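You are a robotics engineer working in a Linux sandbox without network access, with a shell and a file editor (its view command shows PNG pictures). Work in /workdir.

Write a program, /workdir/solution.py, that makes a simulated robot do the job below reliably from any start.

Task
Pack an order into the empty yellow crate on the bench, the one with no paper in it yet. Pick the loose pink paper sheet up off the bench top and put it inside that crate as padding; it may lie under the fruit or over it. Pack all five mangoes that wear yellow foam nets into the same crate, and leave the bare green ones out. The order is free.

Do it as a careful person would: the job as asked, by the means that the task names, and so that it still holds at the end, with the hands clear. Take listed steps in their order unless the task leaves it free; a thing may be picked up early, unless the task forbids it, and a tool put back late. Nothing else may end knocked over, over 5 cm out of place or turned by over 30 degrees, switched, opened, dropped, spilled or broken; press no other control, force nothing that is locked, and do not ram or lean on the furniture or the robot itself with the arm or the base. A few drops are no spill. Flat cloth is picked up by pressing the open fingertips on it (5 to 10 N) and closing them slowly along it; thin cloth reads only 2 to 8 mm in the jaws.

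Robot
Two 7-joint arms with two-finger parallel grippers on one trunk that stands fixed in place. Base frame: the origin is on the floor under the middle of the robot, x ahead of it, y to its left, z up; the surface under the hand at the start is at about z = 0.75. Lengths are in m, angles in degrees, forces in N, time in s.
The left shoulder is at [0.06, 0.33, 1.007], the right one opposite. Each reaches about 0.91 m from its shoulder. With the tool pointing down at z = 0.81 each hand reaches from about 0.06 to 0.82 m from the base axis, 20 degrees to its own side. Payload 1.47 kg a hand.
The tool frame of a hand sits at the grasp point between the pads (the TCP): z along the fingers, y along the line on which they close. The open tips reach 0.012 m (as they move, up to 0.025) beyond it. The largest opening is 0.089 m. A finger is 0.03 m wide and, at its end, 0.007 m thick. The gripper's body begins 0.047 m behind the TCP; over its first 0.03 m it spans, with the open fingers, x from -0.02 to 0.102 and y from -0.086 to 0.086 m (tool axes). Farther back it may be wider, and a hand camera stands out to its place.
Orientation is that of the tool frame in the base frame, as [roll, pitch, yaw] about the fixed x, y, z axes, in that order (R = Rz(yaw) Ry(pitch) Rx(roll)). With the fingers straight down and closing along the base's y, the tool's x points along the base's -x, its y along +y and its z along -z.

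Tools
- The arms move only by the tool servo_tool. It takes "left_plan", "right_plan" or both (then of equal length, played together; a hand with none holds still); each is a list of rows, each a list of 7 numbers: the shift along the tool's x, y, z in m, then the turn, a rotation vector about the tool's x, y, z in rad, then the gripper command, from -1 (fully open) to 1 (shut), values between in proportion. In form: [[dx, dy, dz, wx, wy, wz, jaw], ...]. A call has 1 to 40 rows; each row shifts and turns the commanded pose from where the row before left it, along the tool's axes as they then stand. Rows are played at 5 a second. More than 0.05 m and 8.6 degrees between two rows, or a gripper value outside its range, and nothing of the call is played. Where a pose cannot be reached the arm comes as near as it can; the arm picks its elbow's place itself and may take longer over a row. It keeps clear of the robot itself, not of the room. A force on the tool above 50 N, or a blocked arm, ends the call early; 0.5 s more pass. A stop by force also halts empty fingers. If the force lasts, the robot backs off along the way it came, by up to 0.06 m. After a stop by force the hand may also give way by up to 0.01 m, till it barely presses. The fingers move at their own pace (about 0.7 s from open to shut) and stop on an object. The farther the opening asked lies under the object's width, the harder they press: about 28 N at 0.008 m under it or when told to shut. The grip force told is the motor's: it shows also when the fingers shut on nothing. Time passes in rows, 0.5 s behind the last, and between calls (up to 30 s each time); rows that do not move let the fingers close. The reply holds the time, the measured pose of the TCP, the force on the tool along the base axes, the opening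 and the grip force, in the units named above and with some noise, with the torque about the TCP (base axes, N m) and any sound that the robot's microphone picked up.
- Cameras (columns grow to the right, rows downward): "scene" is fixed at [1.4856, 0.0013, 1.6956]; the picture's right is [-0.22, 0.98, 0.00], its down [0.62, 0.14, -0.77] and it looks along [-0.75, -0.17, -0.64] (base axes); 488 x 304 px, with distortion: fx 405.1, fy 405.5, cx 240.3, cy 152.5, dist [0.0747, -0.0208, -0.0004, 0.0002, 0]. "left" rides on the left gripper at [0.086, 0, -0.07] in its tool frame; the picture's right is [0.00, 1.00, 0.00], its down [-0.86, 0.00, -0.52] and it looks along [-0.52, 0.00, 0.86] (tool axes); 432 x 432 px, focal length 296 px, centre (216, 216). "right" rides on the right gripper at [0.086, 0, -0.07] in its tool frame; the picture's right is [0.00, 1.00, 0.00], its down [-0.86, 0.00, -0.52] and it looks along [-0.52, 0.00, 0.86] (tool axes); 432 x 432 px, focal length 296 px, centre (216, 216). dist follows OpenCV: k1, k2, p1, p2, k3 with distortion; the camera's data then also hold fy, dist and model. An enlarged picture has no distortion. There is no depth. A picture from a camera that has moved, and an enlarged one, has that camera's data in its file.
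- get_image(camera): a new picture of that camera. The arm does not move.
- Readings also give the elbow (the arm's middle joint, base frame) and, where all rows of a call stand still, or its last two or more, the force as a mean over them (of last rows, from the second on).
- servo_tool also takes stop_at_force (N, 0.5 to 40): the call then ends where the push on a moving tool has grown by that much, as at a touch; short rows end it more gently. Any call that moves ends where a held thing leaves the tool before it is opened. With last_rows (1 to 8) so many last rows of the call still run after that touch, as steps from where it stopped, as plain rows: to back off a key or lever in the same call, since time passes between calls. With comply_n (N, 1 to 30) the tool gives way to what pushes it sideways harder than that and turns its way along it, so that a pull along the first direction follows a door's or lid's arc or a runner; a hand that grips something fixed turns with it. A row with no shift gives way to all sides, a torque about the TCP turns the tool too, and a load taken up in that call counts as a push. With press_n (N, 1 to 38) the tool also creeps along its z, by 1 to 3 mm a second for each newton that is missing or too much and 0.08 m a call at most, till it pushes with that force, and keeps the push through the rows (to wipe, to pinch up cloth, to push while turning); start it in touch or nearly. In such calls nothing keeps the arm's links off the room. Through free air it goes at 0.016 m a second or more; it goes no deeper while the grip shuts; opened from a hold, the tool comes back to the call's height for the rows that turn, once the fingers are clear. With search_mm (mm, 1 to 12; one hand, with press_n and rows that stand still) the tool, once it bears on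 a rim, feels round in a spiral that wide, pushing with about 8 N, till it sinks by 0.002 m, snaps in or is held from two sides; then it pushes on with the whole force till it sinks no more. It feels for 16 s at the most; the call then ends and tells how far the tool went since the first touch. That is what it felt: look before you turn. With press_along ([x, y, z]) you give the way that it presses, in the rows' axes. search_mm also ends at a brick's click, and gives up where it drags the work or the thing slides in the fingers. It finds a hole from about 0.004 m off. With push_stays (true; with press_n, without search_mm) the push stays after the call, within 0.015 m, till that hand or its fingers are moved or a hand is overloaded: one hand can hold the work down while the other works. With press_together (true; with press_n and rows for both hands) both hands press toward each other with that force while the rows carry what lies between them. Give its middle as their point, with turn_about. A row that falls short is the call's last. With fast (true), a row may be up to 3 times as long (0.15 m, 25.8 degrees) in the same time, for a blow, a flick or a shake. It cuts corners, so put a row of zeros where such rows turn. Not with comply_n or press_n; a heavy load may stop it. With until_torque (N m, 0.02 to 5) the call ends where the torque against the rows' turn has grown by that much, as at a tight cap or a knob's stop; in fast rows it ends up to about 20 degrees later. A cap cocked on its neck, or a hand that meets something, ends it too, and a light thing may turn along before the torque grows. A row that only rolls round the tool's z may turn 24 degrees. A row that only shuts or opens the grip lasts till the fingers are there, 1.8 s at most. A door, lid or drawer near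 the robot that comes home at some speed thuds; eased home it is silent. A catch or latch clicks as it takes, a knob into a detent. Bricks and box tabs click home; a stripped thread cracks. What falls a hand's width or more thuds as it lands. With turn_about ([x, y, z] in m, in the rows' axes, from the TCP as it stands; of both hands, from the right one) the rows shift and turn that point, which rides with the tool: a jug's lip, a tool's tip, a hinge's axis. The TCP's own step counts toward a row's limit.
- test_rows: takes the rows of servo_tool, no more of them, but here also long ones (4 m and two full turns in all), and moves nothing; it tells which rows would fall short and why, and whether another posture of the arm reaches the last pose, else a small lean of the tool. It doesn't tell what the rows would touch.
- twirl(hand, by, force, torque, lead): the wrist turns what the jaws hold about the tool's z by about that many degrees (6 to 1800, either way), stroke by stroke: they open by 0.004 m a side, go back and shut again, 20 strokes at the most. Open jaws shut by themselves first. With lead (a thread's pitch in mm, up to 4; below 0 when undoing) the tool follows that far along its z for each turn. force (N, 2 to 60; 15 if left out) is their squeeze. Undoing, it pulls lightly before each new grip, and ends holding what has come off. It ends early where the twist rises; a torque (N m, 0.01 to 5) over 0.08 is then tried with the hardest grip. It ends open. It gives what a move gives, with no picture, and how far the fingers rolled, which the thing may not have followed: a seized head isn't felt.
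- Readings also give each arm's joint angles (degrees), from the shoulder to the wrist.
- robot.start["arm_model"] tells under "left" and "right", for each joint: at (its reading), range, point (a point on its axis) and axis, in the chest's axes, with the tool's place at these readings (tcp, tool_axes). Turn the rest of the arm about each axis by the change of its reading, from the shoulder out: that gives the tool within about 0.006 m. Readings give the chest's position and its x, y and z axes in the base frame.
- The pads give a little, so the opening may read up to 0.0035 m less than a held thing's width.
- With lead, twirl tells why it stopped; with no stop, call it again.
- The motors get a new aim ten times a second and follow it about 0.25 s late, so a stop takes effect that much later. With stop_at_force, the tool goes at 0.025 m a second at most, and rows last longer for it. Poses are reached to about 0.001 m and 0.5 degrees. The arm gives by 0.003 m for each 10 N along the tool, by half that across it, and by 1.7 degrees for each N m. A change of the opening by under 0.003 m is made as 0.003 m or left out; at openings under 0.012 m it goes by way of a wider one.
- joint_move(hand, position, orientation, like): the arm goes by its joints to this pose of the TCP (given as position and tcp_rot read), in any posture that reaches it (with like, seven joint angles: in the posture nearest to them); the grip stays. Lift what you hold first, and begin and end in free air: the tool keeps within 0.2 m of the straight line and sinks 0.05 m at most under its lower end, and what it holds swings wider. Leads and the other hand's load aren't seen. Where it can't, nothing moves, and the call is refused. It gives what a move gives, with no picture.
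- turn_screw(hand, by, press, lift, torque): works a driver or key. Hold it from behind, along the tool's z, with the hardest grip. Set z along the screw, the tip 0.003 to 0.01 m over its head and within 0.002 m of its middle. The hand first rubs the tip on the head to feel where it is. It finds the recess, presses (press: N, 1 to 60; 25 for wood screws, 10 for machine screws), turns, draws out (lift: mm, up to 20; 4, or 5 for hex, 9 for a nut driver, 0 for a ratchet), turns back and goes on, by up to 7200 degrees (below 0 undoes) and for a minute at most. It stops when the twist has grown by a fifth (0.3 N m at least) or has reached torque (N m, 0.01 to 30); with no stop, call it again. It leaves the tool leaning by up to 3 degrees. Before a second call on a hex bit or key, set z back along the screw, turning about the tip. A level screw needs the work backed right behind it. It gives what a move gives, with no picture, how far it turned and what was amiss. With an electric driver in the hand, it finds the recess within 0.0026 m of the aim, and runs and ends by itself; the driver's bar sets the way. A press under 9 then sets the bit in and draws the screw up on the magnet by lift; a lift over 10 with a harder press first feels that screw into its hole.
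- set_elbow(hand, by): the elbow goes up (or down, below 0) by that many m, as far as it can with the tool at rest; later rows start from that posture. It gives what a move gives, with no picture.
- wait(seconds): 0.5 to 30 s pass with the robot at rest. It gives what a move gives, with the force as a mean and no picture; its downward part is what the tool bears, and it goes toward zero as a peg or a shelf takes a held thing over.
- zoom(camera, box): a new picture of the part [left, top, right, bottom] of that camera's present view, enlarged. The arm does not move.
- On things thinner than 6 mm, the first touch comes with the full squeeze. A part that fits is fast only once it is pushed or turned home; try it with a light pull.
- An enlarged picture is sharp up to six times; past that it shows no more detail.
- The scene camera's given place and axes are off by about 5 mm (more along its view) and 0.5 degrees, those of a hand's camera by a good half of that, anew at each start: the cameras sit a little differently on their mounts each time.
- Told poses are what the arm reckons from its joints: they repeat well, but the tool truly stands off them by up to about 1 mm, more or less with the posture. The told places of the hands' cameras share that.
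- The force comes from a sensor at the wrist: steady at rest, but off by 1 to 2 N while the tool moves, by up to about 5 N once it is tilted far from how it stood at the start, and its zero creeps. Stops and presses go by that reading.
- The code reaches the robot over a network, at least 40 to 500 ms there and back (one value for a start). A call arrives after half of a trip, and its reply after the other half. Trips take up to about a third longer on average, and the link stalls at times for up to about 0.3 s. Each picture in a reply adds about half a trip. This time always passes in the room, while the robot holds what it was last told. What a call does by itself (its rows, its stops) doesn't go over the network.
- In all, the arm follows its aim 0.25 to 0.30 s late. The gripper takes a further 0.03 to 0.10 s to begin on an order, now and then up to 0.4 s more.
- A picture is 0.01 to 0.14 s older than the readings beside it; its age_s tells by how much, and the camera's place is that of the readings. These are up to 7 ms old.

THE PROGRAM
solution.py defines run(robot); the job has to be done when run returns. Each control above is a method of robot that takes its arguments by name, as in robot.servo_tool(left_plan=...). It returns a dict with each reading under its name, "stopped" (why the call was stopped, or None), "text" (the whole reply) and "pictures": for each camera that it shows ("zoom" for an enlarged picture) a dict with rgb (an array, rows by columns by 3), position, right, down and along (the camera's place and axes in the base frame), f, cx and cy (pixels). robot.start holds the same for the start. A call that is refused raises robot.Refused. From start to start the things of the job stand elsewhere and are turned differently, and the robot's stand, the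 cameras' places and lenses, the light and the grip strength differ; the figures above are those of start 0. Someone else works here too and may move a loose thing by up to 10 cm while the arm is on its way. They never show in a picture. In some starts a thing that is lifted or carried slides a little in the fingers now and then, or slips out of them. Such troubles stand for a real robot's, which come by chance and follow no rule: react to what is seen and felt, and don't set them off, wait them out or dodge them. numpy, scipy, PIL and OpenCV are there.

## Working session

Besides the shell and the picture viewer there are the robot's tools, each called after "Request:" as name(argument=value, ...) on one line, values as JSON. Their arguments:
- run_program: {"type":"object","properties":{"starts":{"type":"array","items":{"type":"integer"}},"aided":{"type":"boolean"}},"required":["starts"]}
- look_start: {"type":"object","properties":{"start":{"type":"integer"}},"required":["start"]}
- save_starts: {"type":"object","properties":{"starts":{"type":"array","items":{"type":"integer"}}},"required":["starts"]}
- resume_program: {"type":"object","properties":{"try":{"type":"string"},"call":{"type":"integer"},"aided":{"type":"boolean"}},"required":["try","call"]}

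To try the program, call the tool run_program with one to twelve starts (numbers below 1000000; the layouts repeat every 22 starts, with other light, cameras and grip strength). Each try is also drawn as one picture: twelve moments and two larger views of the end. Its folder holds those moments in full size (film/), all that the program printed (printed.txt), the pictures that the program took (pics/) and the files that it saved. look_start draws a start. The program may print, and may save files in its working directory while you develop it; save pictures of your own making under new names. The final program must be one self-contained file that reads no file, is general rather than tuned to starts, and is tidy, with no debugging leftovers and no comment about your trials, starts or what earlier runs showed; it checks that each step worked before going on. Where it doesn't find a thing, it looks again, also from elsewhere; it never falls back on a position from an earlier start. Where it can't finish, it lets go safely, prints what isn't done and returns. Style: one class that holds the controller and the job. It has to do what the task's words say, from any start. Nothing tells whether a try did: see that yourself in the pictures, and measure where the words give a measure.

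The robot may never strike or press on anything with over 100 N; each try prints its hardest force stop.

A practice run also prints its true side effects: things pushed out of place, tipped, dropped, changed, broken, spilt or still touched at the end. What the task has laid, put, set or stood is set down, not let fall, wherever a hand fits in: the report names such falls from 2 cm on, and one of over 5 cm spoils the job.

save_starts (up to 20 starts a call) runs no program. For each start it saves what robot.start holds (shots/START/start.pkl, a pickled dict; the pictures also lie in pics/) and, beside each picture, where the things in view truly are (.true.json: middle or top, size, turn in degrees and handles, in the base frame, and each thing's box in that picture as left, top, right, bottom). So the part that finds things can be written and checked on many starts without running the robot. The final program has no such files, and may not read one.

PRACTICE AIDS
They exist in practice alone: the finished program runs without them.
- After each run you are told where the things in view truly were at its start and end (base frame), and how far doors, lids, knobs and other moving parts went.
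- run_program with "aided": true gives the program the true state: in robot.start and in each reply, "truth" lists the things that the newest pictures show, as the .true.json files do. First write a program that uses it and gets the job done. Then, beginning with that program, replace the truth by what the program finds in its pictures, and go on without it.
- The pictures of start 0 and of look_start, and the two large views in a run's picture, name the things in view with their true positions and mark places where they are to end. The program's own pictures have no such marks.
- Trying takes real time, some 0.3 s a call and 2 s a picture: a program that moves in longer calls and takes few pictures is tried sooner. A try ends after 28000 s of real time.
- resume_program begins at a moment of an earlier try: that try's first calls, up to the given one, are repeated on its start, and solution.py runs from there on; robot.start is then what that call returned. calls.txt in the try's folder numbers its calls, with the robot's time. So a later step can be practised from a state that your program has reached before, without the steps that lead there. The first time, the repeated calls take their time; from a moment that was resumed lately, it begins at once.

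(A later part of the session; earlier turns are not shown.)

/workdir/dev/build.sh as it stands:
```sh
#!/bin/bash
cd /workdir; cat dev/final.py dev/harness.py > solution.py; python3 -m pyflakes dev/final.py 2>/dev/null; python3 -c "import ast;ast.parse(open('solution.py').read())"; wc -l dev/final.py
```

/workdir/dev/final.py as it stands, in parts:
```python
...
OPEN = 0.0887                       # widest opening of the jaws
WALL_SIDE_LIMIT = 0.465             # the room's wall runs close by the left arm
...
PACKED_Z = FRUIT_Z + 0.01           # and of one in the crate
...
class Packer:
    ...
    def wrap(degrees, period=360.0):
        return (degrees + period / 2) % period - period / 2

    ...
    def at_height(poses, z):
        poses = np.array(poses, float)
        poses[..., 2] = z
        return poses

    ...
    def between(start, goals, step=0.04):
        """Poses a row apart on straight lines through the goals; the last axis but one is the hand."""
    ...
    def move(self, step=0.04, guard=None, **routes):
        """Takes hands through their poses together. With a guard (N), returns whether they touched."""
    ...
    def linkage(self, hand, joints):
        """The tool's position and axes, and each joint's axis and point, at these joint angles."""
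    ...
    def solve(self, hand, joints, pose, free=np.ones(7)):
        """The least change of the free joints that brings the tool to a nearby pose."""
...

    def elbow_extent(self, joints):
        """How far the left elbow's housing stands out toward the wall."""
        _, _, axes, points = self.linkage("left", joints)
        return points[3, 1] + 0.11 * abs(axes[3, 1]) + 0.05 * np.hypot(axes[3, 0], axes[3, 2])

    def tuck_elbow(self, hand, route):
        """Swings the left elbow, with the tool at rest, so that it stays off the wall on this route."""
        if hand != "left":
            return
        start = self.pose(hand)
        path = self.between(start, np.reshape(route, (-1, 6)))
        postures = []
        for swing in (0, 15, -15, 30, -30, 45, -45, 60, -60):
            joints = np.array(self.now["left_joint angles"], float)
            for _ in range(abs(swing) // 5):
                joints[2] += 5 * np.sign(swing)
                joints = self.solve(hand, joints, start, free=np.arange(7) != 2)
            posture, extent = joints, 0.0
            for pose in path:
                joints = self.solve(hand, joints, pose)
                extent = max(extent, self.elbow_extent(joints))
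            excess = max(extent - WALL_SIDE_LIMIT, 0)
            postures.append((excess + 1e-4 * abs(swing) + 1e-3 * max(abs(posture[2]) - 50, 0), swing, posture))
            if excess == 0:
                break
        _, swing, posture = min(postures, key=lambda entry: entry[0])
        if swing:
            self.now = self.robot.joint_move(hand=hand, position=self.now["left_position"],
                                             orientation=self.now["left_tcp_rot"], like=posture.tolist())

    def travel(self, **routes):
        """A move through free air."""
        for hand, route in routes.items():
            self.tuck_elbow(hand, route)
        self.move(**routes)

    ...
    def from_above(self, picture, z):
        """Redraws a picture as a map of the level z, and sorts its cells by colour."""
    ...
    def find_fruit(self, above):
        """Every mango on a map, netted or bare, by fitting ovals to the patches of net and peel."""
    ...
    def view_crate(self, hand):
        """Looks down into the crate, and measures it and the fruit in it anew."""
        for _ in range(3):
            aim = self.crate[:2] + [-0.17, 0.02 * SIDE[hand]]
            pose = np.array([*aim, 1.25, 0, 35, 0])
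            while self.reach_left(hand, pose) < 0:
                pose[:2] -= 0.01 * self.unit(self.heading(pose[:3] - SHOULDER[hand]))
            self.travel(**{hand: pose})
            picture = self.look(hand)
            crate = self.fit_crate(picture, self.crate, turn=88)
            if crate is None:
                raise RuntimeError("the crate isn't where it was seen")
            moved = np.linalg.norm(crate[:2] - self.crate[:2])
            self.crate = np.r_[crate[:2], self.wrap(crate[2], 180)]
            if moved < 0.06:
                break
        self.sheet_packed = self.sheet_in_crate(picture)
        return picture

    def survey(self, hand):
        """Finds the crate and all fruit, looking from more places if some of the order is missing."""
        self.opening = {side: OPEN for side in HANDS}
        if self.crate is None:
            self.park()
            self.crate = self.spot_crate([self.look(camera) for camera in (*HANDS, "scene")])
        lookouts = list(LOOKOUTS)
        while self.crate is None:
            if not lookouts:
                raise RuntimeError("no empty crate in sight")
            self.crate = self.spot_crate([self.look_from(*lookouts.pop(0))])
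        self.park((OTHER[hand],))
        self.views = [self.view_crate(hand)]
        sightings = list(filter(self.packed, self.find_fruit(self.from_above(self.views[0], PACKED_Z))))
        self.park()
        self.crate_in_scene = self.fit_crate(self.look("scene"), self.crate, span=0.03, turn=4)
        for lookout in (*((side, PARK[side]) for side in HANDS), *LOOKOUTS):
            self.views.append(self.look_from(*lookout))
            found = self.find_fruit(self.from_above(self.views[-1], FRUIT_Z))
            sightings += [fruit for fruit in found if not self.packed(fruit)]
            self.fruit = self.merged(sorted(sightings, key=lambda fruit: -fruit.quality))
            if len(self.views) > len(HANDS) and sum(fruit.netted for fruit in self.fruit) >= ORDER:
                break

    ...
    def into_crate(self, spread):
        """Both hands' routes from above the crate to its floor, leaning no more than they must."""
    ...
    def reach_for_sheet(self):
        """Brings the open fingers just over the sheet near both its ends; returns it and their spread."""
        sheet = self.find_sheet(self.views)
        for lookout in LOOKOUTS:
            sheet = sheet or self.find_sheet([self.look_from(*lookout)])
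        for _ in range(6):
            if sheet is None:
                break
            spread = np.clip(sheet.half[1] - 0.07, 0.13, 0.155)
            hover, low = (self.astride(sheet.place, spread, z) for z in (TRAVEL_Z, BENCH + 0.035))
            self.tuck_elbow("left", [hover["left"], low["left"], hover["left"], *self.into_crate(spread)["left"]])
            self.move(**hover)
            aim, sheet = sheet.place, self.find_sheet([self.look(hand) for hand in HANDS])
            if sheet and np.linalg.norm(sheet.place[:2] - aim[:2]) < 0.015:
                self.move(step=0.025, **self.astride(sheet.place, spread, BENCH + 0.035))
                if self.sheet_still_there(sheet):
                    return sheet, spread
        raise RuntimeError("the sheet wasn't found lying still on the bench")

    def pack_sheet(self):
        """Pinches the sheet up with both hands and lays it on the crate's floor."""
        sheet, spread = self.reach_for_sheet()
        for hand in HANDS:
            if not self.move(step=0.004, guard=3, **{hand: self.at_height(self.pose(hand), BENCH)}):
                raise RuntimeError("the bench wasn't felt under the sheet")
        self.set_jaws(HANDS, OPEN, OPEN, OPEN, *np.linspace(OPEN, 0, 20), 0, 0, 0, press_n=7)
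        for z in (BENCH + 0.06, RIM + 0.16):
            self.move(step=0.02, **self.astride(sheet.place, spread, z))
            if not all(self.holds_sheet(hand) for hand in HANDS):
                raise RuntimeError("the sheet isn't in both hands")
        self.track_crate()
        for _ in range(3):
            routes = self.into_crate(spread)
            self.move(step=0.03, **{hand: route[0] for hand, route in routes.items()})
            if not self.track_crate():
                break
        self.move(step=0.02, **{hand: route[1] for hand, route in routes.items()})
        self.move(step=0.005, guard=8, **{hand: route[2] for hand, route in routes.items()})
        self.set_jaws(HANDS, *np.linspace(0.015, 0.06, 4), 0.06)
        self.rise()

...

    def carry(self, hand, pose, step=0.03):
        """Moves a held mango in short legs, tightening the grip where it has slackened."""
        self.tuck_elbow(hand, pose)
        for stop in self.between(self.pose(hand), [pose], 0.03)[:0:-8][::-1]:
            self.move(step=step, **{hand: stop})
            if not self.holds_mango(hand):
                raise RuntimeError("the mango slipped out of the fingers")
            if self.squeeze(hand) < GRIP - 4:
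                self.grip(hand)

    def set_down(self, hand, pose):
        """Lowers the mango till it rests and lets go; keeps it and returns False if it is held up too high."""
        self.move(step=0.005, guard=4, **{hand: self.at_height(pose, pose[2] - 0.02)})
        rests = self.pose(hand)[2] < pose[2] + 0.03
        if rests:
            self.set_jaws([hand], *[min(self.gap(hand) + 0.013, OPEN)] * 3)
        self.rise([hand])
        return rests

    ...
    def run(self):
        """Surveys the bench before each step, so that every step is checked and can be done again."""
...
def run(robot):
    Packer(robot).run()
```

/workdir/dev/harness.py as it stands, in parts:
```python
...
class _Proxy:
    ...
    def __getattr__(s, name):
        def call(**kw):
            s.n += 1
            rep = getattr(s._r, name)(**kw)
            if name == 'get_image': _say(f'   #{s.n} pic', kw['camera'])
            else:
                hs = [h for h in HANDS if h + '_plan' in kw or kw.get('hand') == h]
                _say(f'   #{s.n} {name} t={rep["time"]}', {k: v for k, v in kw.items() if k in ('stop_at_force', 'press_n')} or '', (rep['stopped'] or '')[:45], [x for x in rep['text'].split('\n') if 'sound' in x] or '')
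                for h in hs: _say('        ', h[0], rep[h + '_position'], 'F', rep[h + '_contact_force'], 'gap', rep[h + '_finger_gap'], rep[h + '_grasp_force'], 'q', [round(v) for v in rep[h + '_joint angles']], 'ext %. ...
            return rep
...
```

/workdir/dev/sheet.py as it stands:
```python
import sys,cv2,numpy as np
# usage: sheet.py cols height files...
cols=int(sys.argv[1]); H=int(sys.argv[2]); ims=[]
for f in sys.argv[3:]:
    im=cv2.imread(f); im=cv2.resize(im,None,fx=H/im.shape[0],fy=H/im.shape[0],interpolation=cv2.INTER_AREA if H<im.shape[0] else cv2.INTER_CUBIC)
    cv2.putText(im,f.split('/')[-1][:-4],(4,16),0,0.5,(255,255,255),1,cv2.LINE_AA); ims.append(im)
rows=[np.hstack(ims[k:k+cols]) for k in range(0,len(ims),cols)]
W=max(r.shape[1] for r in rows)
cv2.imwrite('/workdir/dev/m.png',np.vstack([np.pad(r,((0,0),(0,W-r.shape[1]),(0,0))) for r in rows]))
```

View /workdir/runs/009_start1/film.png

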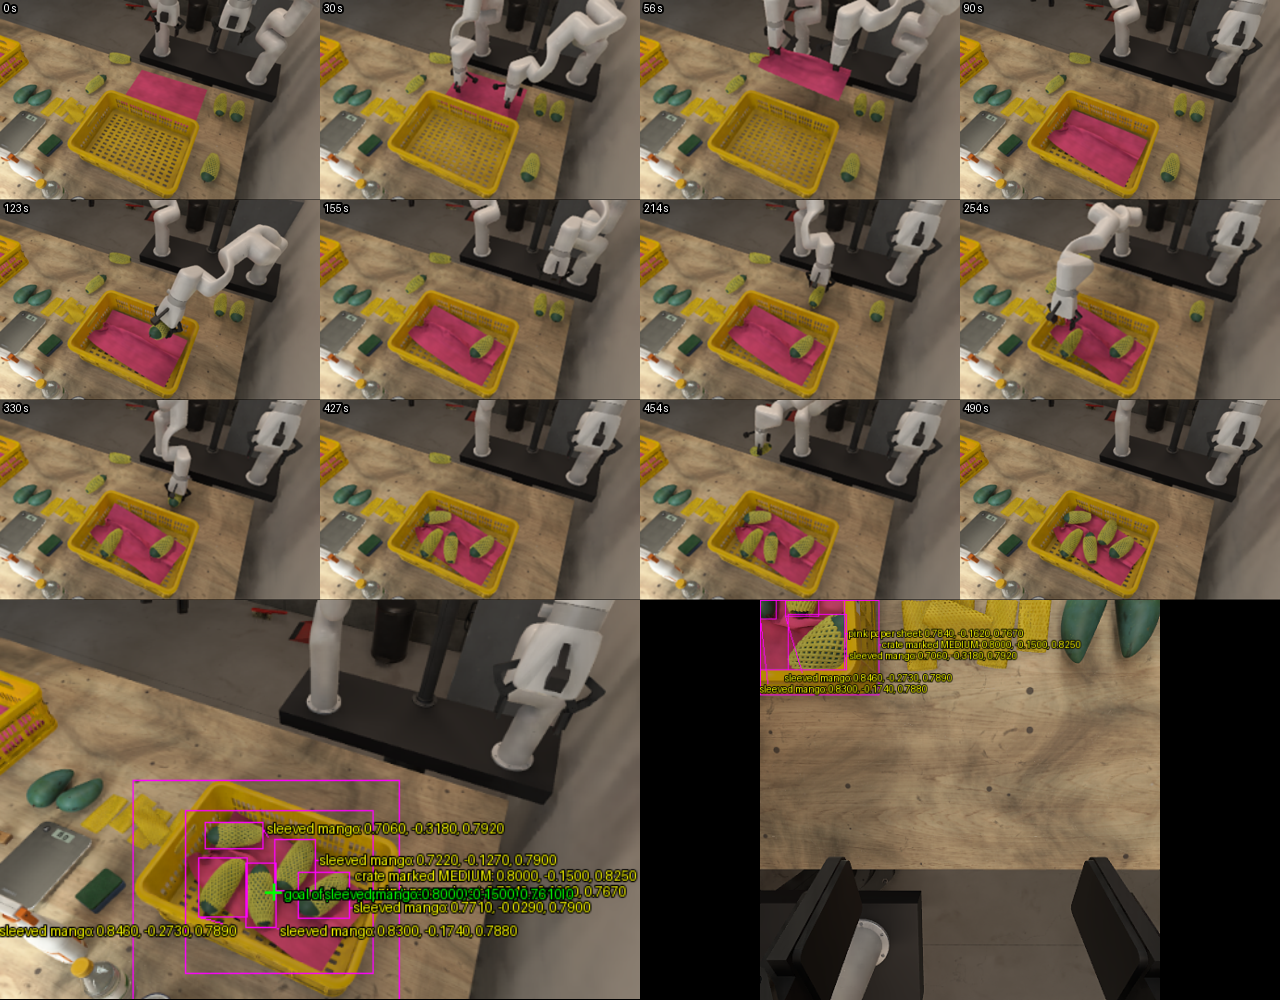

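```bash
cd /workdir; ls runs/009_start1 runs/009_start1/film; cut -c1-190 runs/009_start1/log.txt | head -150
```

```text
runs/009_start1:
calls.txt
film
film.png
log.txt
pics
printed.txt
solution.py

runs/009_start1/film:
00_0s.png
01_30s.png
02_56s.png
03_90s.png
04_123s.png
05_155s.png
06_214s.png
07_254s.png
08_330s.png
09_427s.png
10_454s.png
11_490s.png
>> survey [right]
   #1 joint_move t=1.4   
         l [0.3797, 0.0966, 1.2043] F [0.3, 0.1, 0.0] gap 0.0888 0.0 q [27, -10, 8, 88, 1, 102, -145] ext 0.443
   #2 servo_tool t=7.6   
         l [0.5097, 0.2399, 1.2502] F [0.8, 0.0, 0.0] gap 0.0888 0.1 q [-1, -18, 12, 97, -1, 75, 11] ext 0.436
         r [0.4502, -0.5708, 1.2498] F [0.4, 0.0, 0.2] gap 0.0888 0.1 q [20, -18, -44, 89, -3, 84, -26] 
   #3 pic left
   #4 pic right
   #5 pic scene
   #6 servo_tool t=13.3   
         r [0.6146, -0.1844, 1.2487] F [0.3, -0.3, 0.2] gap 0.0888 0.1 q [26, -2, -7, 87, -13, 63, 21] 
   #7 pic right
   #8 servo_tool t=17.7   
         r [0.4499, -0.5706, 1.2498] F [0.1, 0.0, 0.5] gap 0.0888 0.0 q [19, -18, -44, 89, -3, 84, -26] 
   #9 pic scene
   #10 pic left
   #11 pic right
== survey crate [ 0.801 -0.154 -0.432] scene [ 0.795 -0.148 -0.132] sheet False 
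      {place=[  0.543  -0.574 165.755] netted=True whole=True quality=1.911}
      {place=[  0.394   0.267 177.873] netted=True whole=True quality=1.813}
      {place=[   0.388    0.171 -174.614] netted=True whole=True quality=1.795}
      {place=[  0.768   0.213 175.372] netted=True whole=True quality=1.777}
      {place=[  0.287  -0.55  104.723] netted=True whole=True quality=1.727}
      {place=[  0.749  -0.797 166.879] netted=False whole=False quality=1.276}
      {place=[  0.753  -0.905 164.563] netted=False whole=False quality=1.126}
>> pack_sheet []
<< find_sheet {place=[ 0.438 -0.155  0.855] half=[0.153 0.226]}
   #12 servo_tool t=24.1   
         l [0.4342, 0.0012, 0.9733] F [0.1, 0.1, 0.1] gap 0.0888 0.0 q [18, 6, 24, 109, -3, 66, -46] ext 0.400
         r [0.4401, -0.3096, 0.9751] F [-0.1, -0.1, 0.4] gap 0.0888 0.0 q [41, -21, -34, 133, -13, 66, -76] 
   #13 pic left
   #14 pic right
<< find_sheet {place=[ 0.44  -0.151  1.602] half=[0.153 0.227]}
   #15 servo_tool t=28.3   
         l [0.4369, 0.0034, 0.7862] F [0.1, 0.0, 0.2] gap 0.0888 0.0 q [21, 23, 20, 122, -13, 37, -38] ext 0.373
         r [0.4443, -0.3051, 0.7848] F [0.4, 0.2, -0.2] gap 0.0888 0.1 q [43, 6, -38, 146, 8, 29, -94] 
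   #16 pic left
   #17 pic right
   #18 pic scene
<< sheet_still_there True
   #19 servo_tool t=33.4 {'stop_at_force': 3} stopped in row 8 (left hand): the force on th 
         l [0.4367, 0.003, 0.7632] F [0.2, 0.0, 1.1] gap 0.0888 0.4 q [22, 26, 19, 122, -14, 34, -37] ext 0.367
   #20 servo_tool t=35.9 {'stop_at_force': 3} stopped in row 8 (right hand): the force on t 
         r [0.4447, -0.3056, 0.7637] F [0.3, 0.4, 0.6] gap 0.0888 0.2 q [41, 11, -35, 146, 14, 26, -98] 
   #21 servo_tool t=51.2 {'press_n': 7}  
         l [0.438, -0.0008, 0.7757] F [0.2, -3.4, 6.7] gap 0.0016 27.4 q [21, 24, 20, 122, -13, 36, -38] ext 0.370
         r [0.4465, -0.3023, 0.7763] F [0.7, 2.7, 6.9] gap 0.0032 7.0 q [41, 8, -36, 146, 11, 27, -96] 
   #22 servo_tool t=52.6   
         l [0.4339, 0.0032, 0.8061] F [-0.2, -6.3, 0.8] gap 0.0016 27.8 q [20, 20, 22, 122, -11, 40, -39] ext 0.378
         r [0.4418, -0.3055, 0.8066] F [-0.1, 6.4, -0.7] gap 0.0024 4.7 q [42, 1, -38, 146, 1, 33, -88] 
   #23 servo_tool t=56.3   
         l [0.4372, 0.0029, 1.0582] F [0.4, -4.3, 0.3] gap 0.0016 28.1 q [18, 4, 24, 97, -2, 79, -46] ext 0.403
         r [0.4455, -0.3061, 1.0589] F [0.3, 4.3, -0.7] gap 0.0024 4.6 q [41, -22, -31, 120, -11, 79, -78] 
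   #24 pic scene
<< track_crate False
   #25 servo_tool t=60.6   
         l [0.7611, 0.0028, 1.0393] F [0.0, -3.4, 0.9] gap 0.0016 28.0 q [22, 48, 14, 46, -28, 63, -53] ext 0.342
         r [0.7596, -0.3081, 1.0408] F [0.5, 3.1, 1.2] gap 0.0024 5.0 q [29, 27, -34, 85, 21, 43, -100] 
   #26 pic scene
<< track_crate False
   #27 servo_tool t=63.6   
         l [0.778, 0.0018, 0.9596] F [0.4, -3.4, 0.4] gap 0.0016 28.0 q [21, 52, 13, 53, -30, 52, -50] ext 0.344
         r [0.7748, -0.3092, 0.9597] F [0.5, 3.0, 0.2] gap 0.0024 4.5 q [26, 33, -30, 89, 25, 33, -103] 
   #28 servo_tool t=71.3 {'stop_at_force': 8}  
         l [0.7818, 0.0017, 0.794] F [0.2, -3.3, 0.7] gap 0.0016 28.2 q [22, 63, 8, 59, -34, 34, -42] ext 0.337
         r [0.7798, -0.3088, 0.7951] F [0.4, 3.2, 0.6] gap 0.0024 4.5 q [19, 48, -19, 91, 36, 15, -112] 
   #29 servo_tool t=74.1   
         l [0.7824, 0.0058, 0.7938] F [0.5, 0.4, 2.0] gap 0.0608 0.0 q [22, 63, 8, 59, -34, 35, -42] ext 0.338
         r [0.7799, -0.3129, 0.7953] F [0.2, -0.6, 2.0] gap 0.0604 0.2 q [20, 48, -20, 91, 36, 15, -112] 
   #30 servo_tool t=76.7   
         l [0.7823, 0.0048, 0.9732] F [0.3, -0.1, -0.2] gap 0.0604 0.0 q [22, 52, 12, 49, -28, 54, -52] ext 0.343
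         r [0.7793, -0.3133, 0.974] F [0.2, -0.3, -0.1] gap 0.0604 0.0 q [27, 33, -32, 87, 25, 35, -102] 
>> survey [right]
   #31 servo_tool t=80.4   
         l [0.5086, 0.2405, 1.2497] F [0.6, -0.5, 0.2] gap 0.0884 0.1 q [7, -18, 5, 98, -4, 75, 13] ext 0.449
   #32 servo_tool t=84.6   
         r [0.6317, -0.1751, 1.2509] F [0.0, -0.4, 0.6] gap 0.0888 0.2 q [72, 3, -56, 82, -8, 63, 19] 
   #33 pic right
   #34 servo_tool t=89.5   
         r [0.4491, -0.569, 1.2493] F [0.4, 0.5, 0.2] gap 0.0888 0.0 q [59, -42, -54, 88, -35, 93, -4] 
   #35 pic scene
   #36 pic left
   #37 pic right
== survey crate [ 0.801 -0.153 -0.582] scene [ 0.794 -0.148 -0.04 ] sheet True 
      {place=[  0.543  -0.574 165.6  ] netted=True whole=True quality=1.910}
      {place=[  0.394   0.267 178.188] netted=True whole=True quality=1.816}
      {place=[   0.388    0.17  -174.101] netted=True whole=True quality=1.794}
      {place=[  0.768   0.212 175.438] netted=True whole=True quality=1.778}
      {place=[  0.286  -0.55  104.448] netted=True whole=True quality=1.731}
      {place=[  0.749  -0.796 166.644] netted=False whole=False quality=1.274}
      {place=[  0.752  -0.904 166.245] netted=False whole=False quality=1.129}
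>> pack_mango [left, {place=[  0.768   0.212 175.438] netted=True whole=True quality=1.778}]
   #38 servo_tool t=95.4   
         l [0.7533, 0.2132, 0.9739] F [0.1, -0.2, -0.5] gap 0.0884 0.2 q [8, 42, 4, 58, -4, 70, 7] ext 0.413
   #39 pic left
<< sight [{place=[  0.764   0.215 175.132] netted=True whole=True quality=1.827}, True]
   #40 servo_tool t=98.5   
         l [0.7485, 0.2162, 0.8653] F [-0.1, 0.0, 0.3] gap 0.0884 0.0 q [7, 44, 4, 74, -5, 53, 7] ext 0.415
   #41 pic left
<< sight [{place=[  0.763   0.216 174.883] netted=True whole=True quality=1.754}, True]
   #42 servo_tool t=100.8   
         l [0.751, 0.2168, 0.8495] F [0.0, 0.1, -0.1] gap 0.0884 0.1 q [7, 45, 4, 74, -5, 51, 7] ext 0.415
   #43 servo_tool t=104.6 {'stop_at_force': 6}  
         l [0.7628, 0.2153, 0.7799] F [0.1, 0.1, 0.1] gap 0.0884 0.1 q [7, 54, 4, 70, -5, 46, 7] ext 0.411
<< reach_for_mango [{place=[  0.763   0.216 174.883] netted=True whole=True quality=1.754}, {hand=left pose=[ 0.763  0.216  0.781 -5.117  9.96  -0.892] pitch=10.000 room=0.025 reachable=True
   #44 servo_tool t=106.2   
         l [0.7628, 0.2154, 0.7803] F [0.1, 0.1, 0.3] gap 0.0776 0.0 q [7, 54, 4, 70, -5, 46, 7] ext 0.411
   #45 servo_tool t=107.7   
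         l [0.7629, 0.2157, 0.7803] F [0.1, 0.8, 0.3] gap 0.0736 0.3 q [7, 54, 4, 70, -5, 46, 7] ext 0.411
   #46 servo_tool t=109.1   
         l [0.7629, 0.2158, 0.7804] F [0.2, 0.8, 0.2] gap 0.0708 0.4 q [7, 54, 4, 70, -5, 46, 7] ext 0.411
   #47 servo_tool t=110.5   
         l [0.7631, 0.2149, 0.7811] F [-0.7, 1.2, 1.2] gap 0.0688 2.4 q [7, 54, 4, 70, -5, 46, 7] ext 0.411
   #48 servo_tool t=112.2   
         l [0.7633, 0.2148, 0.7817] F [-0.4, -0.1, 1.6] gap 0.066 9.9 q [7, 54, 4, 70, -5, 46, 7] ext 0.410
<< plan_slot {hand=left pose=[  0.765  -0.028   0.792 -23.082  23.919 -10.193] cost=2.020}
   #49 servo_tool t=116.8   
         l [0.748, 0.2177, 0.8632] F [0.1, 0.1, -2.9] gap 0.0656 9.9 q [7, 44, 4, 74, -4, 53, 7] ext 0.415
   #50 servo_tool t=118.8   
         l [0.7479, 0.2163, 0.9752] F [-0.3, 0.1, -2.8] gap 0.0656 9.6 q [7, 40, 4, 62, -4, 69, 6] ext 0.415
   #51 servo_tool t=120.3   
         l [0.75, 0.1893, 0.9758] F [0.1, -0.3, -2.7] gap 0.0656 9.7 q [9, 40, 5, 61, -4, 67, 6] ext 0.409
   #52 servo_tool t=122.9   
         l [0.7649, -0.0277, 0.9749] F [0.4, 0.0, -2.8] gap 0.0656 8.8 q [24, 52, 7, 48, -10, 54, 8] ext 0.337
   #53 pic scene
<< track_crate False
   #54 servo_tool t=132.7 {'stop_at_force': 4} stopped in row 39 (left hand): the force on t 
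         l [0.7628, -0.0273, 0.7973] F [0.3, 0.0, -2.9] gap 0.0656 10.0 q [24, 61, 5, 61, -11, 33, 10] ext 0.331
   #55 servo_tool t=134.5   
         l [0.7633, -0.0276, 0.7978] F [0.2, 0.2, -0.2] gap 0.0784 0.0 q [24, 61, 5, 61, -11, 33, 10] ext 0.331
   #56 servo_tool t=137.3   
         l [0.7628, -0.0275, 0.9751] F [0.3, -0.2, -0.1] gap 0.0784 0.2 q [24, 52, 7, 49, -9, 54, 8] ext 0.337
<< set_down True
>> survey [left]
   #57 servo_tool t=140.3   
         l [0.5612, -0.0768, 1.2507] F [0.4, 0.0, 0.3] gap 0.0888 0.0 q [48, 24, -1, 51, -25, 82, 46] ext 0.318
   #58 pic left
   #59 joint_move t=143.2   
         l [0.5609, -0.0771, 1.2507] F [0.8, 0.0, 0.1] gap 0.0888 0.1 q [41, 24, 12, 50, -32, 83, 48] ext 0.320
   #60 servo_tool t=146.8   
         l [0.5109, 0.2393, 1.2497] F [0.4, -0.1, 0.0] gap 0.0888 0.1 q [20, -18, -4, 97, -8, 75, 16] ext 0.466
   #61 pic scene
   #62 pic left
   #63 pic right
== survey crate [ 0.794 -0.152  0.   ] scene [ 0.794 -0.148 -0.12 ] sheet True 
      {place=[  0.543  -0.574 165.514] netted=True whole=True quality=1.908}
      {place=[  0.768  -0.032 159.102] netted=True whole=True quality=1.797} IN
      {place=[  0.393   0.268 177.722] netted=True whole=True quality=1.779}
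      {place=[   0.386    0.172 -174.987] netted=True whole=True quality=1.758}
      {place=[  0.286  -0.55  104.403] netted=True whole=True quality=1.730}
```

```bash
cd /workdir; cat > dev/sum.py <<'E'
import sys,re,glob,numpy as np
for d in sys.argv[1:]:
    L=open(d+'/log.txt').read().split('\n'); print('=====',d)
    ext=[float(x) for x in re.findall(r'ext ([\d.]+)','\n'.join(L))]
    q={h:np.array([eval(x) for x in re.findall(r' %s \[.* q (\[.*?\])'%h,'\n'.join(L))]) for h in 'lr'}
    F=[float(m[1]) for m in re.findall(r'gap ([\d.]+) ([\d.]+)','\n'.join(L)) if float(m[0])>.04]
    print('ext max',max(ext),'grip max',max(F),'jm',sum('joint_move' in l for l in L))
    for h in 'lr': print(' ',h,q[h][2:].min(0),q[h][2:].max(0))
    hold=[];sd=[];sl=[]
    for i,l in enumerate(L):
        if 'press_n' in l: print('  pinch',[re.search(r'gap \S+ \S+',L[i+k]).group() for k in (1,2,4,5) if 'gap' in L[i+k]])
        if l.startswith('!!') or 'sound' in l or 'left the tool' in l or 'blocked' in l or 'track_crate True' in l or 'still_there False' in l or 'set_down False' in l: print('  ',i,l[:150])
        if l.startswith('<< sight') and 'False]' in l: print('  ',i,l[:150])
        if "'stop_at_force': 4" in l: sd.append((eval(re.search(r'\[.*?\]',L[i+1]).group())[2],eval(re.search(r'F (\[.*?\])',L[i+1]).group(1))[2],'stopped' in l))
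        if "'stop_at_force': 6" in l and 'stopped' in l or "'stop_at_force': 8" in l and 'stopped' in l: print('  ',i,l[:100],L[i+1][:90])
        if l.startswith('<< plan_slot'): sl.append(l.split('hand=')[1][0]+l.split('cost=')[1][:4])
        if l.startswith('<< reach_for_mango'): hold.append(re.search(r'room=(\S+)',l).group(1))
    print('  setdown',sd); print('  slots',sl,'relays',sum(l.startswith('>> set_on_bench') for l in L),'room',hold)
    S=[i for i,l in enumerate(L) if l.startswith('== survey')]; out=[]
    for i in S:
        blk=[]
        for l in L[i+1:]:
            if not l.startswith('      {'): break
            blk.append(l)
        out.append('%d+%d%s'%(sum('netted=True' in l and ' IN' in l for l in blk),sum('netted=True' in l and ' IN' not in l for l in blk),'S' if 'sheet True' in L[i] else ''))
    print('  surveys',out)
E
python3 dev/sum.py runs/009_start*; python3 - <<'E'
import glob,subprocess,re
fs=[]
for s in (0,1,9,10):
    L=open(f'/workdir/runs/009_start{s}/log.txt').read().split('\n')
    idx=[i for i,l in enumerate(L) if l.startswith('>> survey')]
    P=sorted(glob.glob(f'/workdir/runs/009_start{s}/pics/*.png'))
    pick=[]
    for i in (idx[1],idx[3],idx[-1]):
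        n=[int(re.search(r'#(\d+)',l).group(1)) for l in L[i:] if ' pic ' in l][0]
        pick+=[p for p in P if int(p.split('/')[-1][:3])==n][:1]
    fs+=pick
print(fs)
subprocess.run(['python3','/workdir/dev/sheet.py','6','300']+fs)
E
```

```text
===== runs/009_start0
ext max 0.462 grip max 11.0 jm 4
  l [ -12  -54  -26   44  -44   15 -104] [ 58  66  44 173  19  87  76]
  r [  17  -78 -133   44  -78   22  -98] [175  59 -19 146  24 114  65]
  pinch ['gap 0.0052 3.2', 'gap 0.0059 4.8', 'gap 0.0016 27.1', 'gap 0.0016 28.0']
   380 << set_down False
  setdown [(0.782, -0.3, True), (0.7916, 0.1, True), (0.7936, -2.1, True), (0.8006, -2.8, True), (0.8367, -3.6, True), (0.8093, -1.9, True), (0.7981, -1.6, True)]
  slots ['r0.62', 'r1.59', 'l2.07', 'l9.06', 'r1.05', 'r4.60', 'r0.98'] relays 1 room ['0.027', '0.027', '0.027', '0.027', '0.027', '0.027']
  surveys ['0+5', '0+5S', '0+5S', '1+4S', '2+3S', '3+2S', '4+1S', '5+0S']
===== runs/009_start1
ext max 0.466 grip max 12.5 jm 3
  l [ -6 -39  -4  46 -47  11 -53] [ 48  63  45 164   9  89  78]
  r [  18  -70 -153   51  -54   15 -112] [166  64 -19 167  47  93  51]
  pinch ['gap 0.0016 27.4', 'gap 0.0032 7.0', 'gap 0.0016 27.8', 'gap 0.0024 4.7']
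  setdown [(0.7973, -2.9, True), (0.7826, -3.1, True), (0.7941, -1.9, True), (0.7817, -2.3, True), (0.8116, -2.6, True), (0.7856, -0.5, True), (0.8083, -2.1, True)]
  slots ['l2.02', 'r1.54', 'r2.05', 'r0.08', 'r1.78', 'r2.00', 'r3.57'] relays 2 room ['0.025', '0.012', '0.027', '0.027', '0.027', '0.027', '0.027']
  surveys ['0+5', '0+5S', '1+4S', '1+4S', '2+3S', '2+3S', '3+2S', '4+1S', '5+0S']
===== runs/009_start10
ext max 0.465 grip max 12.0 jm 5
  l [  -8  -51  -23   47  -37   12 -114] [ 44  62  31 175  27  84  56]
  r [  20  -72 -152   48  -68   12  -88] [167  63  -6 155  22  92  71]
  pinch ['gap 0.002 24.9', 'gap 0.0041 3.5', 'gap 0.002 24.8', 'gap 0.0037 3.1']
  setdown [(0.7966, -2.0, True), (0.7825, -2.7, True), (0.8164, -1.8, True), (0.7816, -2.4, True), (0.8005, -3.0, True), (0.8135, -3.9, True), (0.7964, -1.9, True)]
  slots ['l2.12', 'r0.21', 'r4.56', 'r2.53', 'r2.53', 'r0.45', 'r4.95'] relays 2 room ['0.027', '0.027', '0.027', '0.027', '0.027', '0.027', '0.027']
  surveys ['0+5', '0+5S', '1+4S', '1+4S', '2+3S', '2+3S', '3+2S', '4+1S', '5+0S']
===== runs/009_start9
ext max 0.465 grip max 11.4 jm 3
  l [ -8 -42 -12  46 -35  10 -59] [ 47  68  22 167  51  85  66]
  r [  10  -75 -153   46  -82   21 -103] [176  64 -23 158  31  95  57]
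  pinch ['gap 0.0016 28.7', 'gap 0.0016 27.6', 'gap 0.0016 27.7', 'gap 0.0016 28.1']
   132 << set_down False
   291 << sight [{place=[  0.414  -0.047 177.992] netted=True whole=True quality=1.825}, False]
  setdown [(0.83, -2.4, True), (0.7975, -1.7, True), (0.7956, 0.2, True), (0.7906, -2.3, True), (0.8, -1.5, True), (0.7908, -1.3, True), (0.8027, -1.9, True)]
  slots ['l2.06', 'l1.10', 'l6.90', 'r4.34', 'r2.32', 'r1.82', 'r4.07'] relays 1 room ['0.027', '0.027', '0.007', '0.027', '0.027', '0.027']
  surveys ['0+5', '0+5S', '1+4S', '2+3S', '2+3S', '3+2S', '4+1S', '5+0S']
['/workdir/runs/009_start1/pics/033_scene.png', '/workdir/runs/009_start1/pics/086_left.png']
```

View /workdir/dev/m.png

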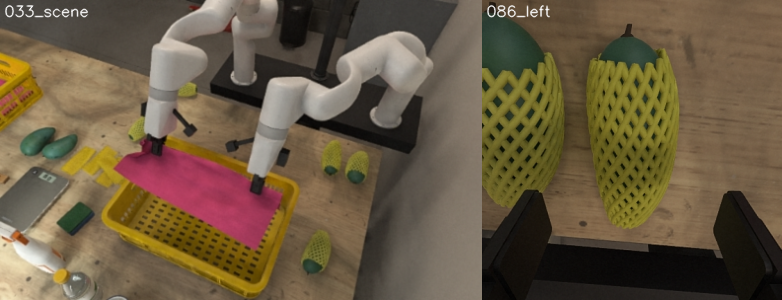

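```bash
cd /workdir; cat > dev/lp.py <<'E'
import glob,re,sys,subprocess
def picmap(d):
    L=open(d+'/log.txt').read().split('\n'); P=[p for p in sorted(glob.glob(d+'/pics/*.png')) if not p.split('/')[-1].startswith('000')]
    idx=[i for i,l in enumerate(L) if re.search(r'#\d+ pic ',l)]
    return L,dict(zip(idx,P))
def after(M,i,n=1): return [M[k] for k in sorted(M) if k>i][:n]
if __name__=='__main__':
    which=eval(sys.argv[1]); fs=[]
    for d in sys.argv[4:]:
        L,M=picmap(d); idx=[i for i,l in enumerate(L) if l.startswith('>> survey')]
        for w in which: fs+=after(M,idx[w])
    subprocess.run(['python3','/workdir/dev/sheet.py',sys.argv[2],sys.argv[3]]+fs)
E
python3 dev/lp.py "(1,3,-1)" 6 310 runs/009_start{0,1,9,10}; sed -n 118,150p runs/009_start9/log.txt | cut -c1-170; sed -n 278,296p runs/009_start9/log.txt | cut -c1-170; sed -n 372,384p runs/009_start0/log.txt | cut -c1-170; grep -n "force" runs/009_start9/calls.txt | head -5
```

```text
         l [0.3676, 0.2946, 0.8643] F [0.6, -0.3, -3.6] gap 0.0675 9.6 q [-3, -31, 12, 166, 8, 34, 4] ext 0.430
   #50 servo_tool t=99.7   
         l [0.3663, 0.2949, 0.9744] F [0.3, -0.4, -3.6] gap 0.0675 8.5 q [-5, -42, 11, 153, 7, 59, 3] ext 0.423
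   #51 servo_tool t=101.0   
         l [0.4069, 0.2532, 0.9747] F [0.1, 0.0, -3.5] gap 0.0675 9.5 q [-2, -32, 13, 147, 9, 53, 2] ext 0.432
   #52 servo_tool t=103.5   
         l [0.5687, 0.0878, 0.9747] F [0.2, -0.4, -2.8] gap 0.0675 9.5 q [4, 6, 22, 114, 1, 42, 0] ext 0.426
   #53 servo_tool t=106.6   
         l [0.7307, -0.0762, 0.9754] F [0.8, 0.5, -1.8] gap 0.0675 9.6 q [19, 52, 22, 50, -12, 55, -12] ext 0.343
   #54 pic scene
<< track_crate False
   #55 servo_tool t=114.4 {'stop_at_force': 4} stopped in row 32 (left hand): the force on t 
         l [0.7307, -0.076, 0.83] F [0.7, 0.2, -2.4] gap 0.0675 8.8 q [18, 59, 19, 62, -13, 36, -12] ext 0.346
   #56 servo_tool t=116.5   
         l [0.7306, -0.0764, 0.9752] F [0.8, 0.4, -1.9] gap 0.0675 9.2 q [20, 52, 21, 50, -11, 55, -12] ext 0.342
<< set_down False
<< plan_slot {hand=left pose=[  0.731  -0.002   0.792 -45.713  12.568 -12.885] cost=1.100}
   #57 servo_tool t=121.9   
         l [0.7319, -0.0022, 0.9744] F [0.4, 0.3, -2.7] gap 0.0675 9.6 q [15, 50, 20, 49, -10, 66, -17] ext 0.365
   #58 pic scene
<< track_crate False
   #59 servo_tool t=130.8 {'stop_at_force': 4} stopped in row 38 (left hand): the force on t 
         l [0.7314, -0.0023, 0.7975] F [0.5, 0.3, -1.7] gap 0.0675 9.6 q [14, 58, 18, 65, -12, 42, -17] ext 0.368
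   #60 servo_tool t=132.5   
         l [0.7316, -0.0026, 0.7988] F [0.1, -0.5, 0.7] gap 0.0805 0.3 q [14, 58, 18, 65, -12, 42, -17] ext 0.368
   #61 servo_tool t=135.0   
         l [0.7322, -0.0027, 0.9754] F [0.2, 0.1, 0.3] gap 0.0805 0.0 q [16, 50, 19, 48, -9, 66, -17] ext 0.363
<< set_down True
>> survey [left]
   #62 servo_tool t=138.4   
         l [0.5785, -0.0701, 1.2493] F [0.9, -0.4, -1.2] gap 0.0888 0.1 q [43, 26, 6, 46, -28, 83, 46] ext 0.316
   #63 pic left
   #64 joint_move t=141.3   
   #118 pic left
   #119 pic right
== survey crate [ 0.769 -0.106 -1.363] scene [ 0.772 -0.11  -0.96 ] sheet True 
      {place=[   0.437   -0.48  -136.519] netted=True whole=True quality=1.838}
      {place=[  0.736  -0.127 106.382] netted=True whole=True quality=1.824} IN
      {place=[  0.735  -0.009 133.163] netted=True whole=True quality=1.790} IN
      {place=[  0.262  -0.602 129.56 ] netted=True whole=True quality=1.758}
      {place=[  0.717  -0.789 164.226] netted=False whole=True quality=1.662}
      {place=[   0.732   -0.888 -179.874] netted=False whole=True quality=1.541}
      {place=[   0.435   -0.051 -155.691] netted=True whole=False quality=1.351}
>> pack_mango [right, {place=[   0.435   -0.051 -155.691] netted=True whole=False quality=1.351}]
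   #120 servo_tool t=243.8   
         r [0.4215, -0.0573, 0.9751] F [1.0, 0.0, 0.7] gap 0.0888 0.1 q [81, -14, -40, 129, -15, 53, 24] 
   #121 pic right
<< sight [{place=[  0.414  -0.047 177.992] netted=True whole=True quality=1.825}, False]
   #122 servo_tool t=245.8   
         r [0.3989, -0.0461, 0.9754] F [0.4, -0.1, -0.3] gap 0.0888 0.1 q [77, -12, -32, 129, -16, 56, 56] 
   #123 pic right
<< sight [{place=[  0.415  -0.047 177.721] netted=True whole=True quality=1.844}, True]
         r [0.6259, -0.327, 0.9747] F [-0.4, 0.4, -3.3] gap 0.0664 8.2 q [125, -25, -113, 102, -33, 63, 48] 
   #158 servo_tool t=298.9   
         r [0.728, -0.127, 0.9752] F [-0.2, 0.6, -3.3] gap 0.0664 8.3 q [175, -52, -128, 53, -47, 83, 58] 
   #159 pic scene
<< track_crate False
   #160 servo_tool t=306.2 {'stop_at_force': 4} stopped in row 30 (right hand): the force on  
         r [0.7281, -0.1275, 0.8367] F [-0.2, 0.1, -3.6] gap 0.0664 9.1 q [170, -59, -129, 67, -54, 68, 65] 
   #161 servo_tool t=308.9   
         r [0.7282, -0.1278, 0.9752] F [-0.1, 0.4, -3.5] gap 0.0664 7.8 q [175, -54, -125, 52, -50, 84, 59] 
<< set_down False
<< plan_slot {hand=right pose=[ 0.866 -0.203  0.792 -0.414 33.999 -0.245] cost=4.607}
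   #162 servo_tool t=312.9   
         r [0.8659, -0.2011, 0.9753] F [-0.2, 0.3, -3.4] gap 0.0664 8.4 q [170, -64, -125, 46, -65, 57, 32] 
```

View /workdir/dev/m.png

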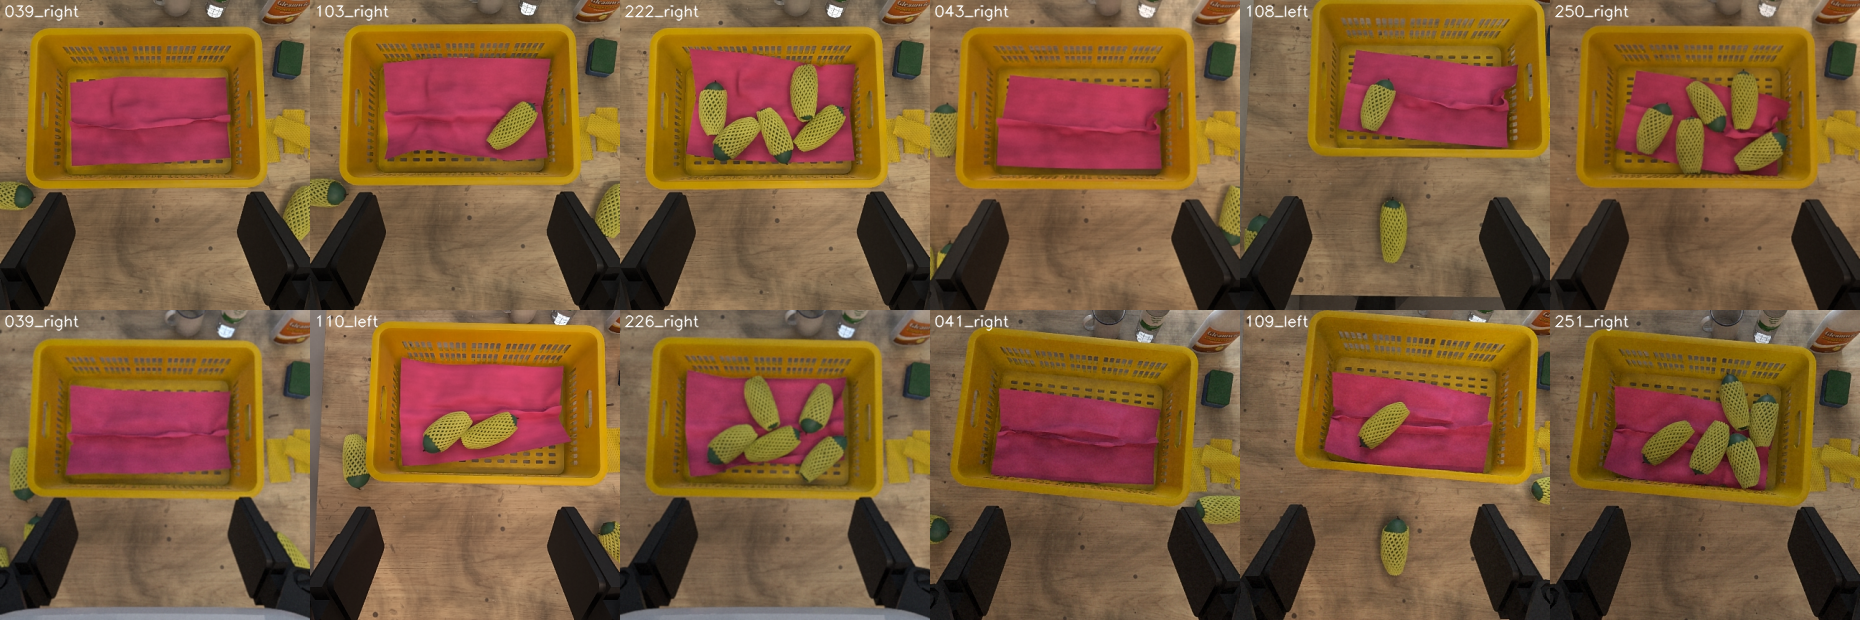

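```bash
cd /workdir && python3 - <<'E'
s=open('dev/final.py').read()
def rep(a,b,n=1):
    global s
    assert s.count(a)>=1,a
    s=s.replace(a,b)
a=s.index("    def tuck_elbow("); b=s.index("    def travel(")
s=s[:a]+'''    def tuck_elbow(self, hand, route):
        """Swings the elbow, with the tool at rest, so that on this route it stays up and off the wall."""
        start = self.pose(hand)
        path = self.between(start, np.reshape(route, (-1, 6)))
        postures = []
        for swing in (0, 15, -15, 30, -30, 45, -45, 60, -60):
            joints = np.array(self.now[hand + "_joint angles"], float)
            for _ in range(abs(swing) // 5):
                joints[2] += 5 * np.sign(swing)
                joints = self.solve(hand, joints, start, free=np.arange(7) != 2)
            posture, fault = joints, 0.0
            for pose in path:
                joints = self.solve(hand, joints, pose)
                twist = 0.0005 * (abs(joints[2]) - 55)
                fault = max(fault, twist, self.elbow_extent(hand, joints) - WALL_SIDE_LIMIT)
            postures.append((fault + 1e-4 * abs(swing), swing, posture))
            if fault == 0:
                break
        _, swing, posture = min(postures, key=lambda entry: entry[0])
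        if swing:
            self.now = self.robot.joint_move(hand=hand, position=self.now[hand + "_position"],
                                             orientation=self.now[hand + "_tcp_rot"], like=posture.tolist())

'''+s[b:]
rep('''    def elbow_extent(self, joints):
        """How far the left elbow's housing stands out toward the wall."""
        _, _, axes, points = self.linkage("left", joints)''','''    def elbow_extent(self, hand, joints):
        """How far the elbow's housing stands out toward the wall."""
        _, _, axes, points = self.linkage(hand, joints)''')
rep('''            self.tuck_elbow("left", [hover["left"], low["left"], hover["left"], *self.into_crate(spread)["left"]])
''','''            for hand, onward in self.into_crate(spread).items():
                self.tuck_elbow(hand, [hover[hand], low[hand], hover[hand], *onward])
''')
rep('''*np.linspace(OPEN, 0, 20), 0, 0, 0, press_n=7)
''','''*np.linspace(OPEN, 0.013, 18), 0, 0, 0, 0, press_n=7)
        spread = np.linalg.norm((self.pose("left") - self.pose("right"))[:2]) / 2 - 0.001
''')
rep('''        sheet, spread = self.reach_for_sheet()''','''        sheet = self.reach_for_sheet()''')
rep('''return sheet, spread''','''return sheet''')
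rep('''near both its ends; returns it and their spread."""''','''near both its ends, and returns it."""''')
rep('''            pose = np.array([*aim, 1.25, 0, 35, 0])''','''            pose = np.array([*aim, 1.25, 0, 38, 0])''')
rep('''            moved = np.linalg.norm(crate[:2] - self.crate[:2])
            self.crate = np.r_[crate[:2], self.wrap(crate[2], 180)]
            if moved < 0.06:
                break
''','''            change = np.r_[crate[:2] - self.crate[:2], self.wrap(crate[2] - self.crate[2], 180)]
            moved = np.linalg.norm(change * [1, 1, 0.004])
            self.crate = self.crate + change * (0.5 if moved < 0.018 and self.views else 1)
            if moved < 0.06:
                break
''')
rep('''        sightings = list(filter(self.packed, self.find_fruit(self.from_above(self.views[0], PACKED_Z))))
''','''        sightings = self.find_fruit(self.from_above(self.views[0], PACKED_Z))
''')
rep('''        for stop in self.between(self.pose(hand), [pose], 0.03)[:0:-8][::-1]:
            self.move(step=step, **{hand: stop})
''','''        legs = len(self.between(self.pose(hand), [pose], 0.03)) // 9 + 1
        for stop in np.linspace(self.pose(hand), pose, legs + 1)[1:]:
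            self.move(step=0.03, **{hand: stop})
''')
rep("def carry(self, hand, pose, step=0.03):","def carry(self, hand, pose):")
rep('''        self.move(step=0.005, guard=4, **{hand: self.at_height(pose, pose[2] - 0.02)})
        rests = self.pose(hand)[2] < pose[2] + 0.03
''','''        for step in (0.005, 0.003, 0.003, 0.003):
            before = self.pose(hand)[2]
            self.move(step=step, guard=4, **{hand: self.at_height(pose, pose[2] - 0.02)})
            height = self.pose(hand)[2]
            if height < pose[2] + 0.008 or before - height < 0.003:
                break
        rests = height < pose[2] + 0.03
''')
open('dev/final.py','w').write(s)
h=open('dev/harness.py').read()
h=h.replace("s.k.elbow_extent(np.array","s.k.elbow_extent('left', np.array").replace("(rep['stopped'] or '')[:45]","(rep['stopped'] or '')[:130]")
open('dev/harness.py','w').write(h)
E
dev/build.sh
```

```text
888 dev/final.py
```

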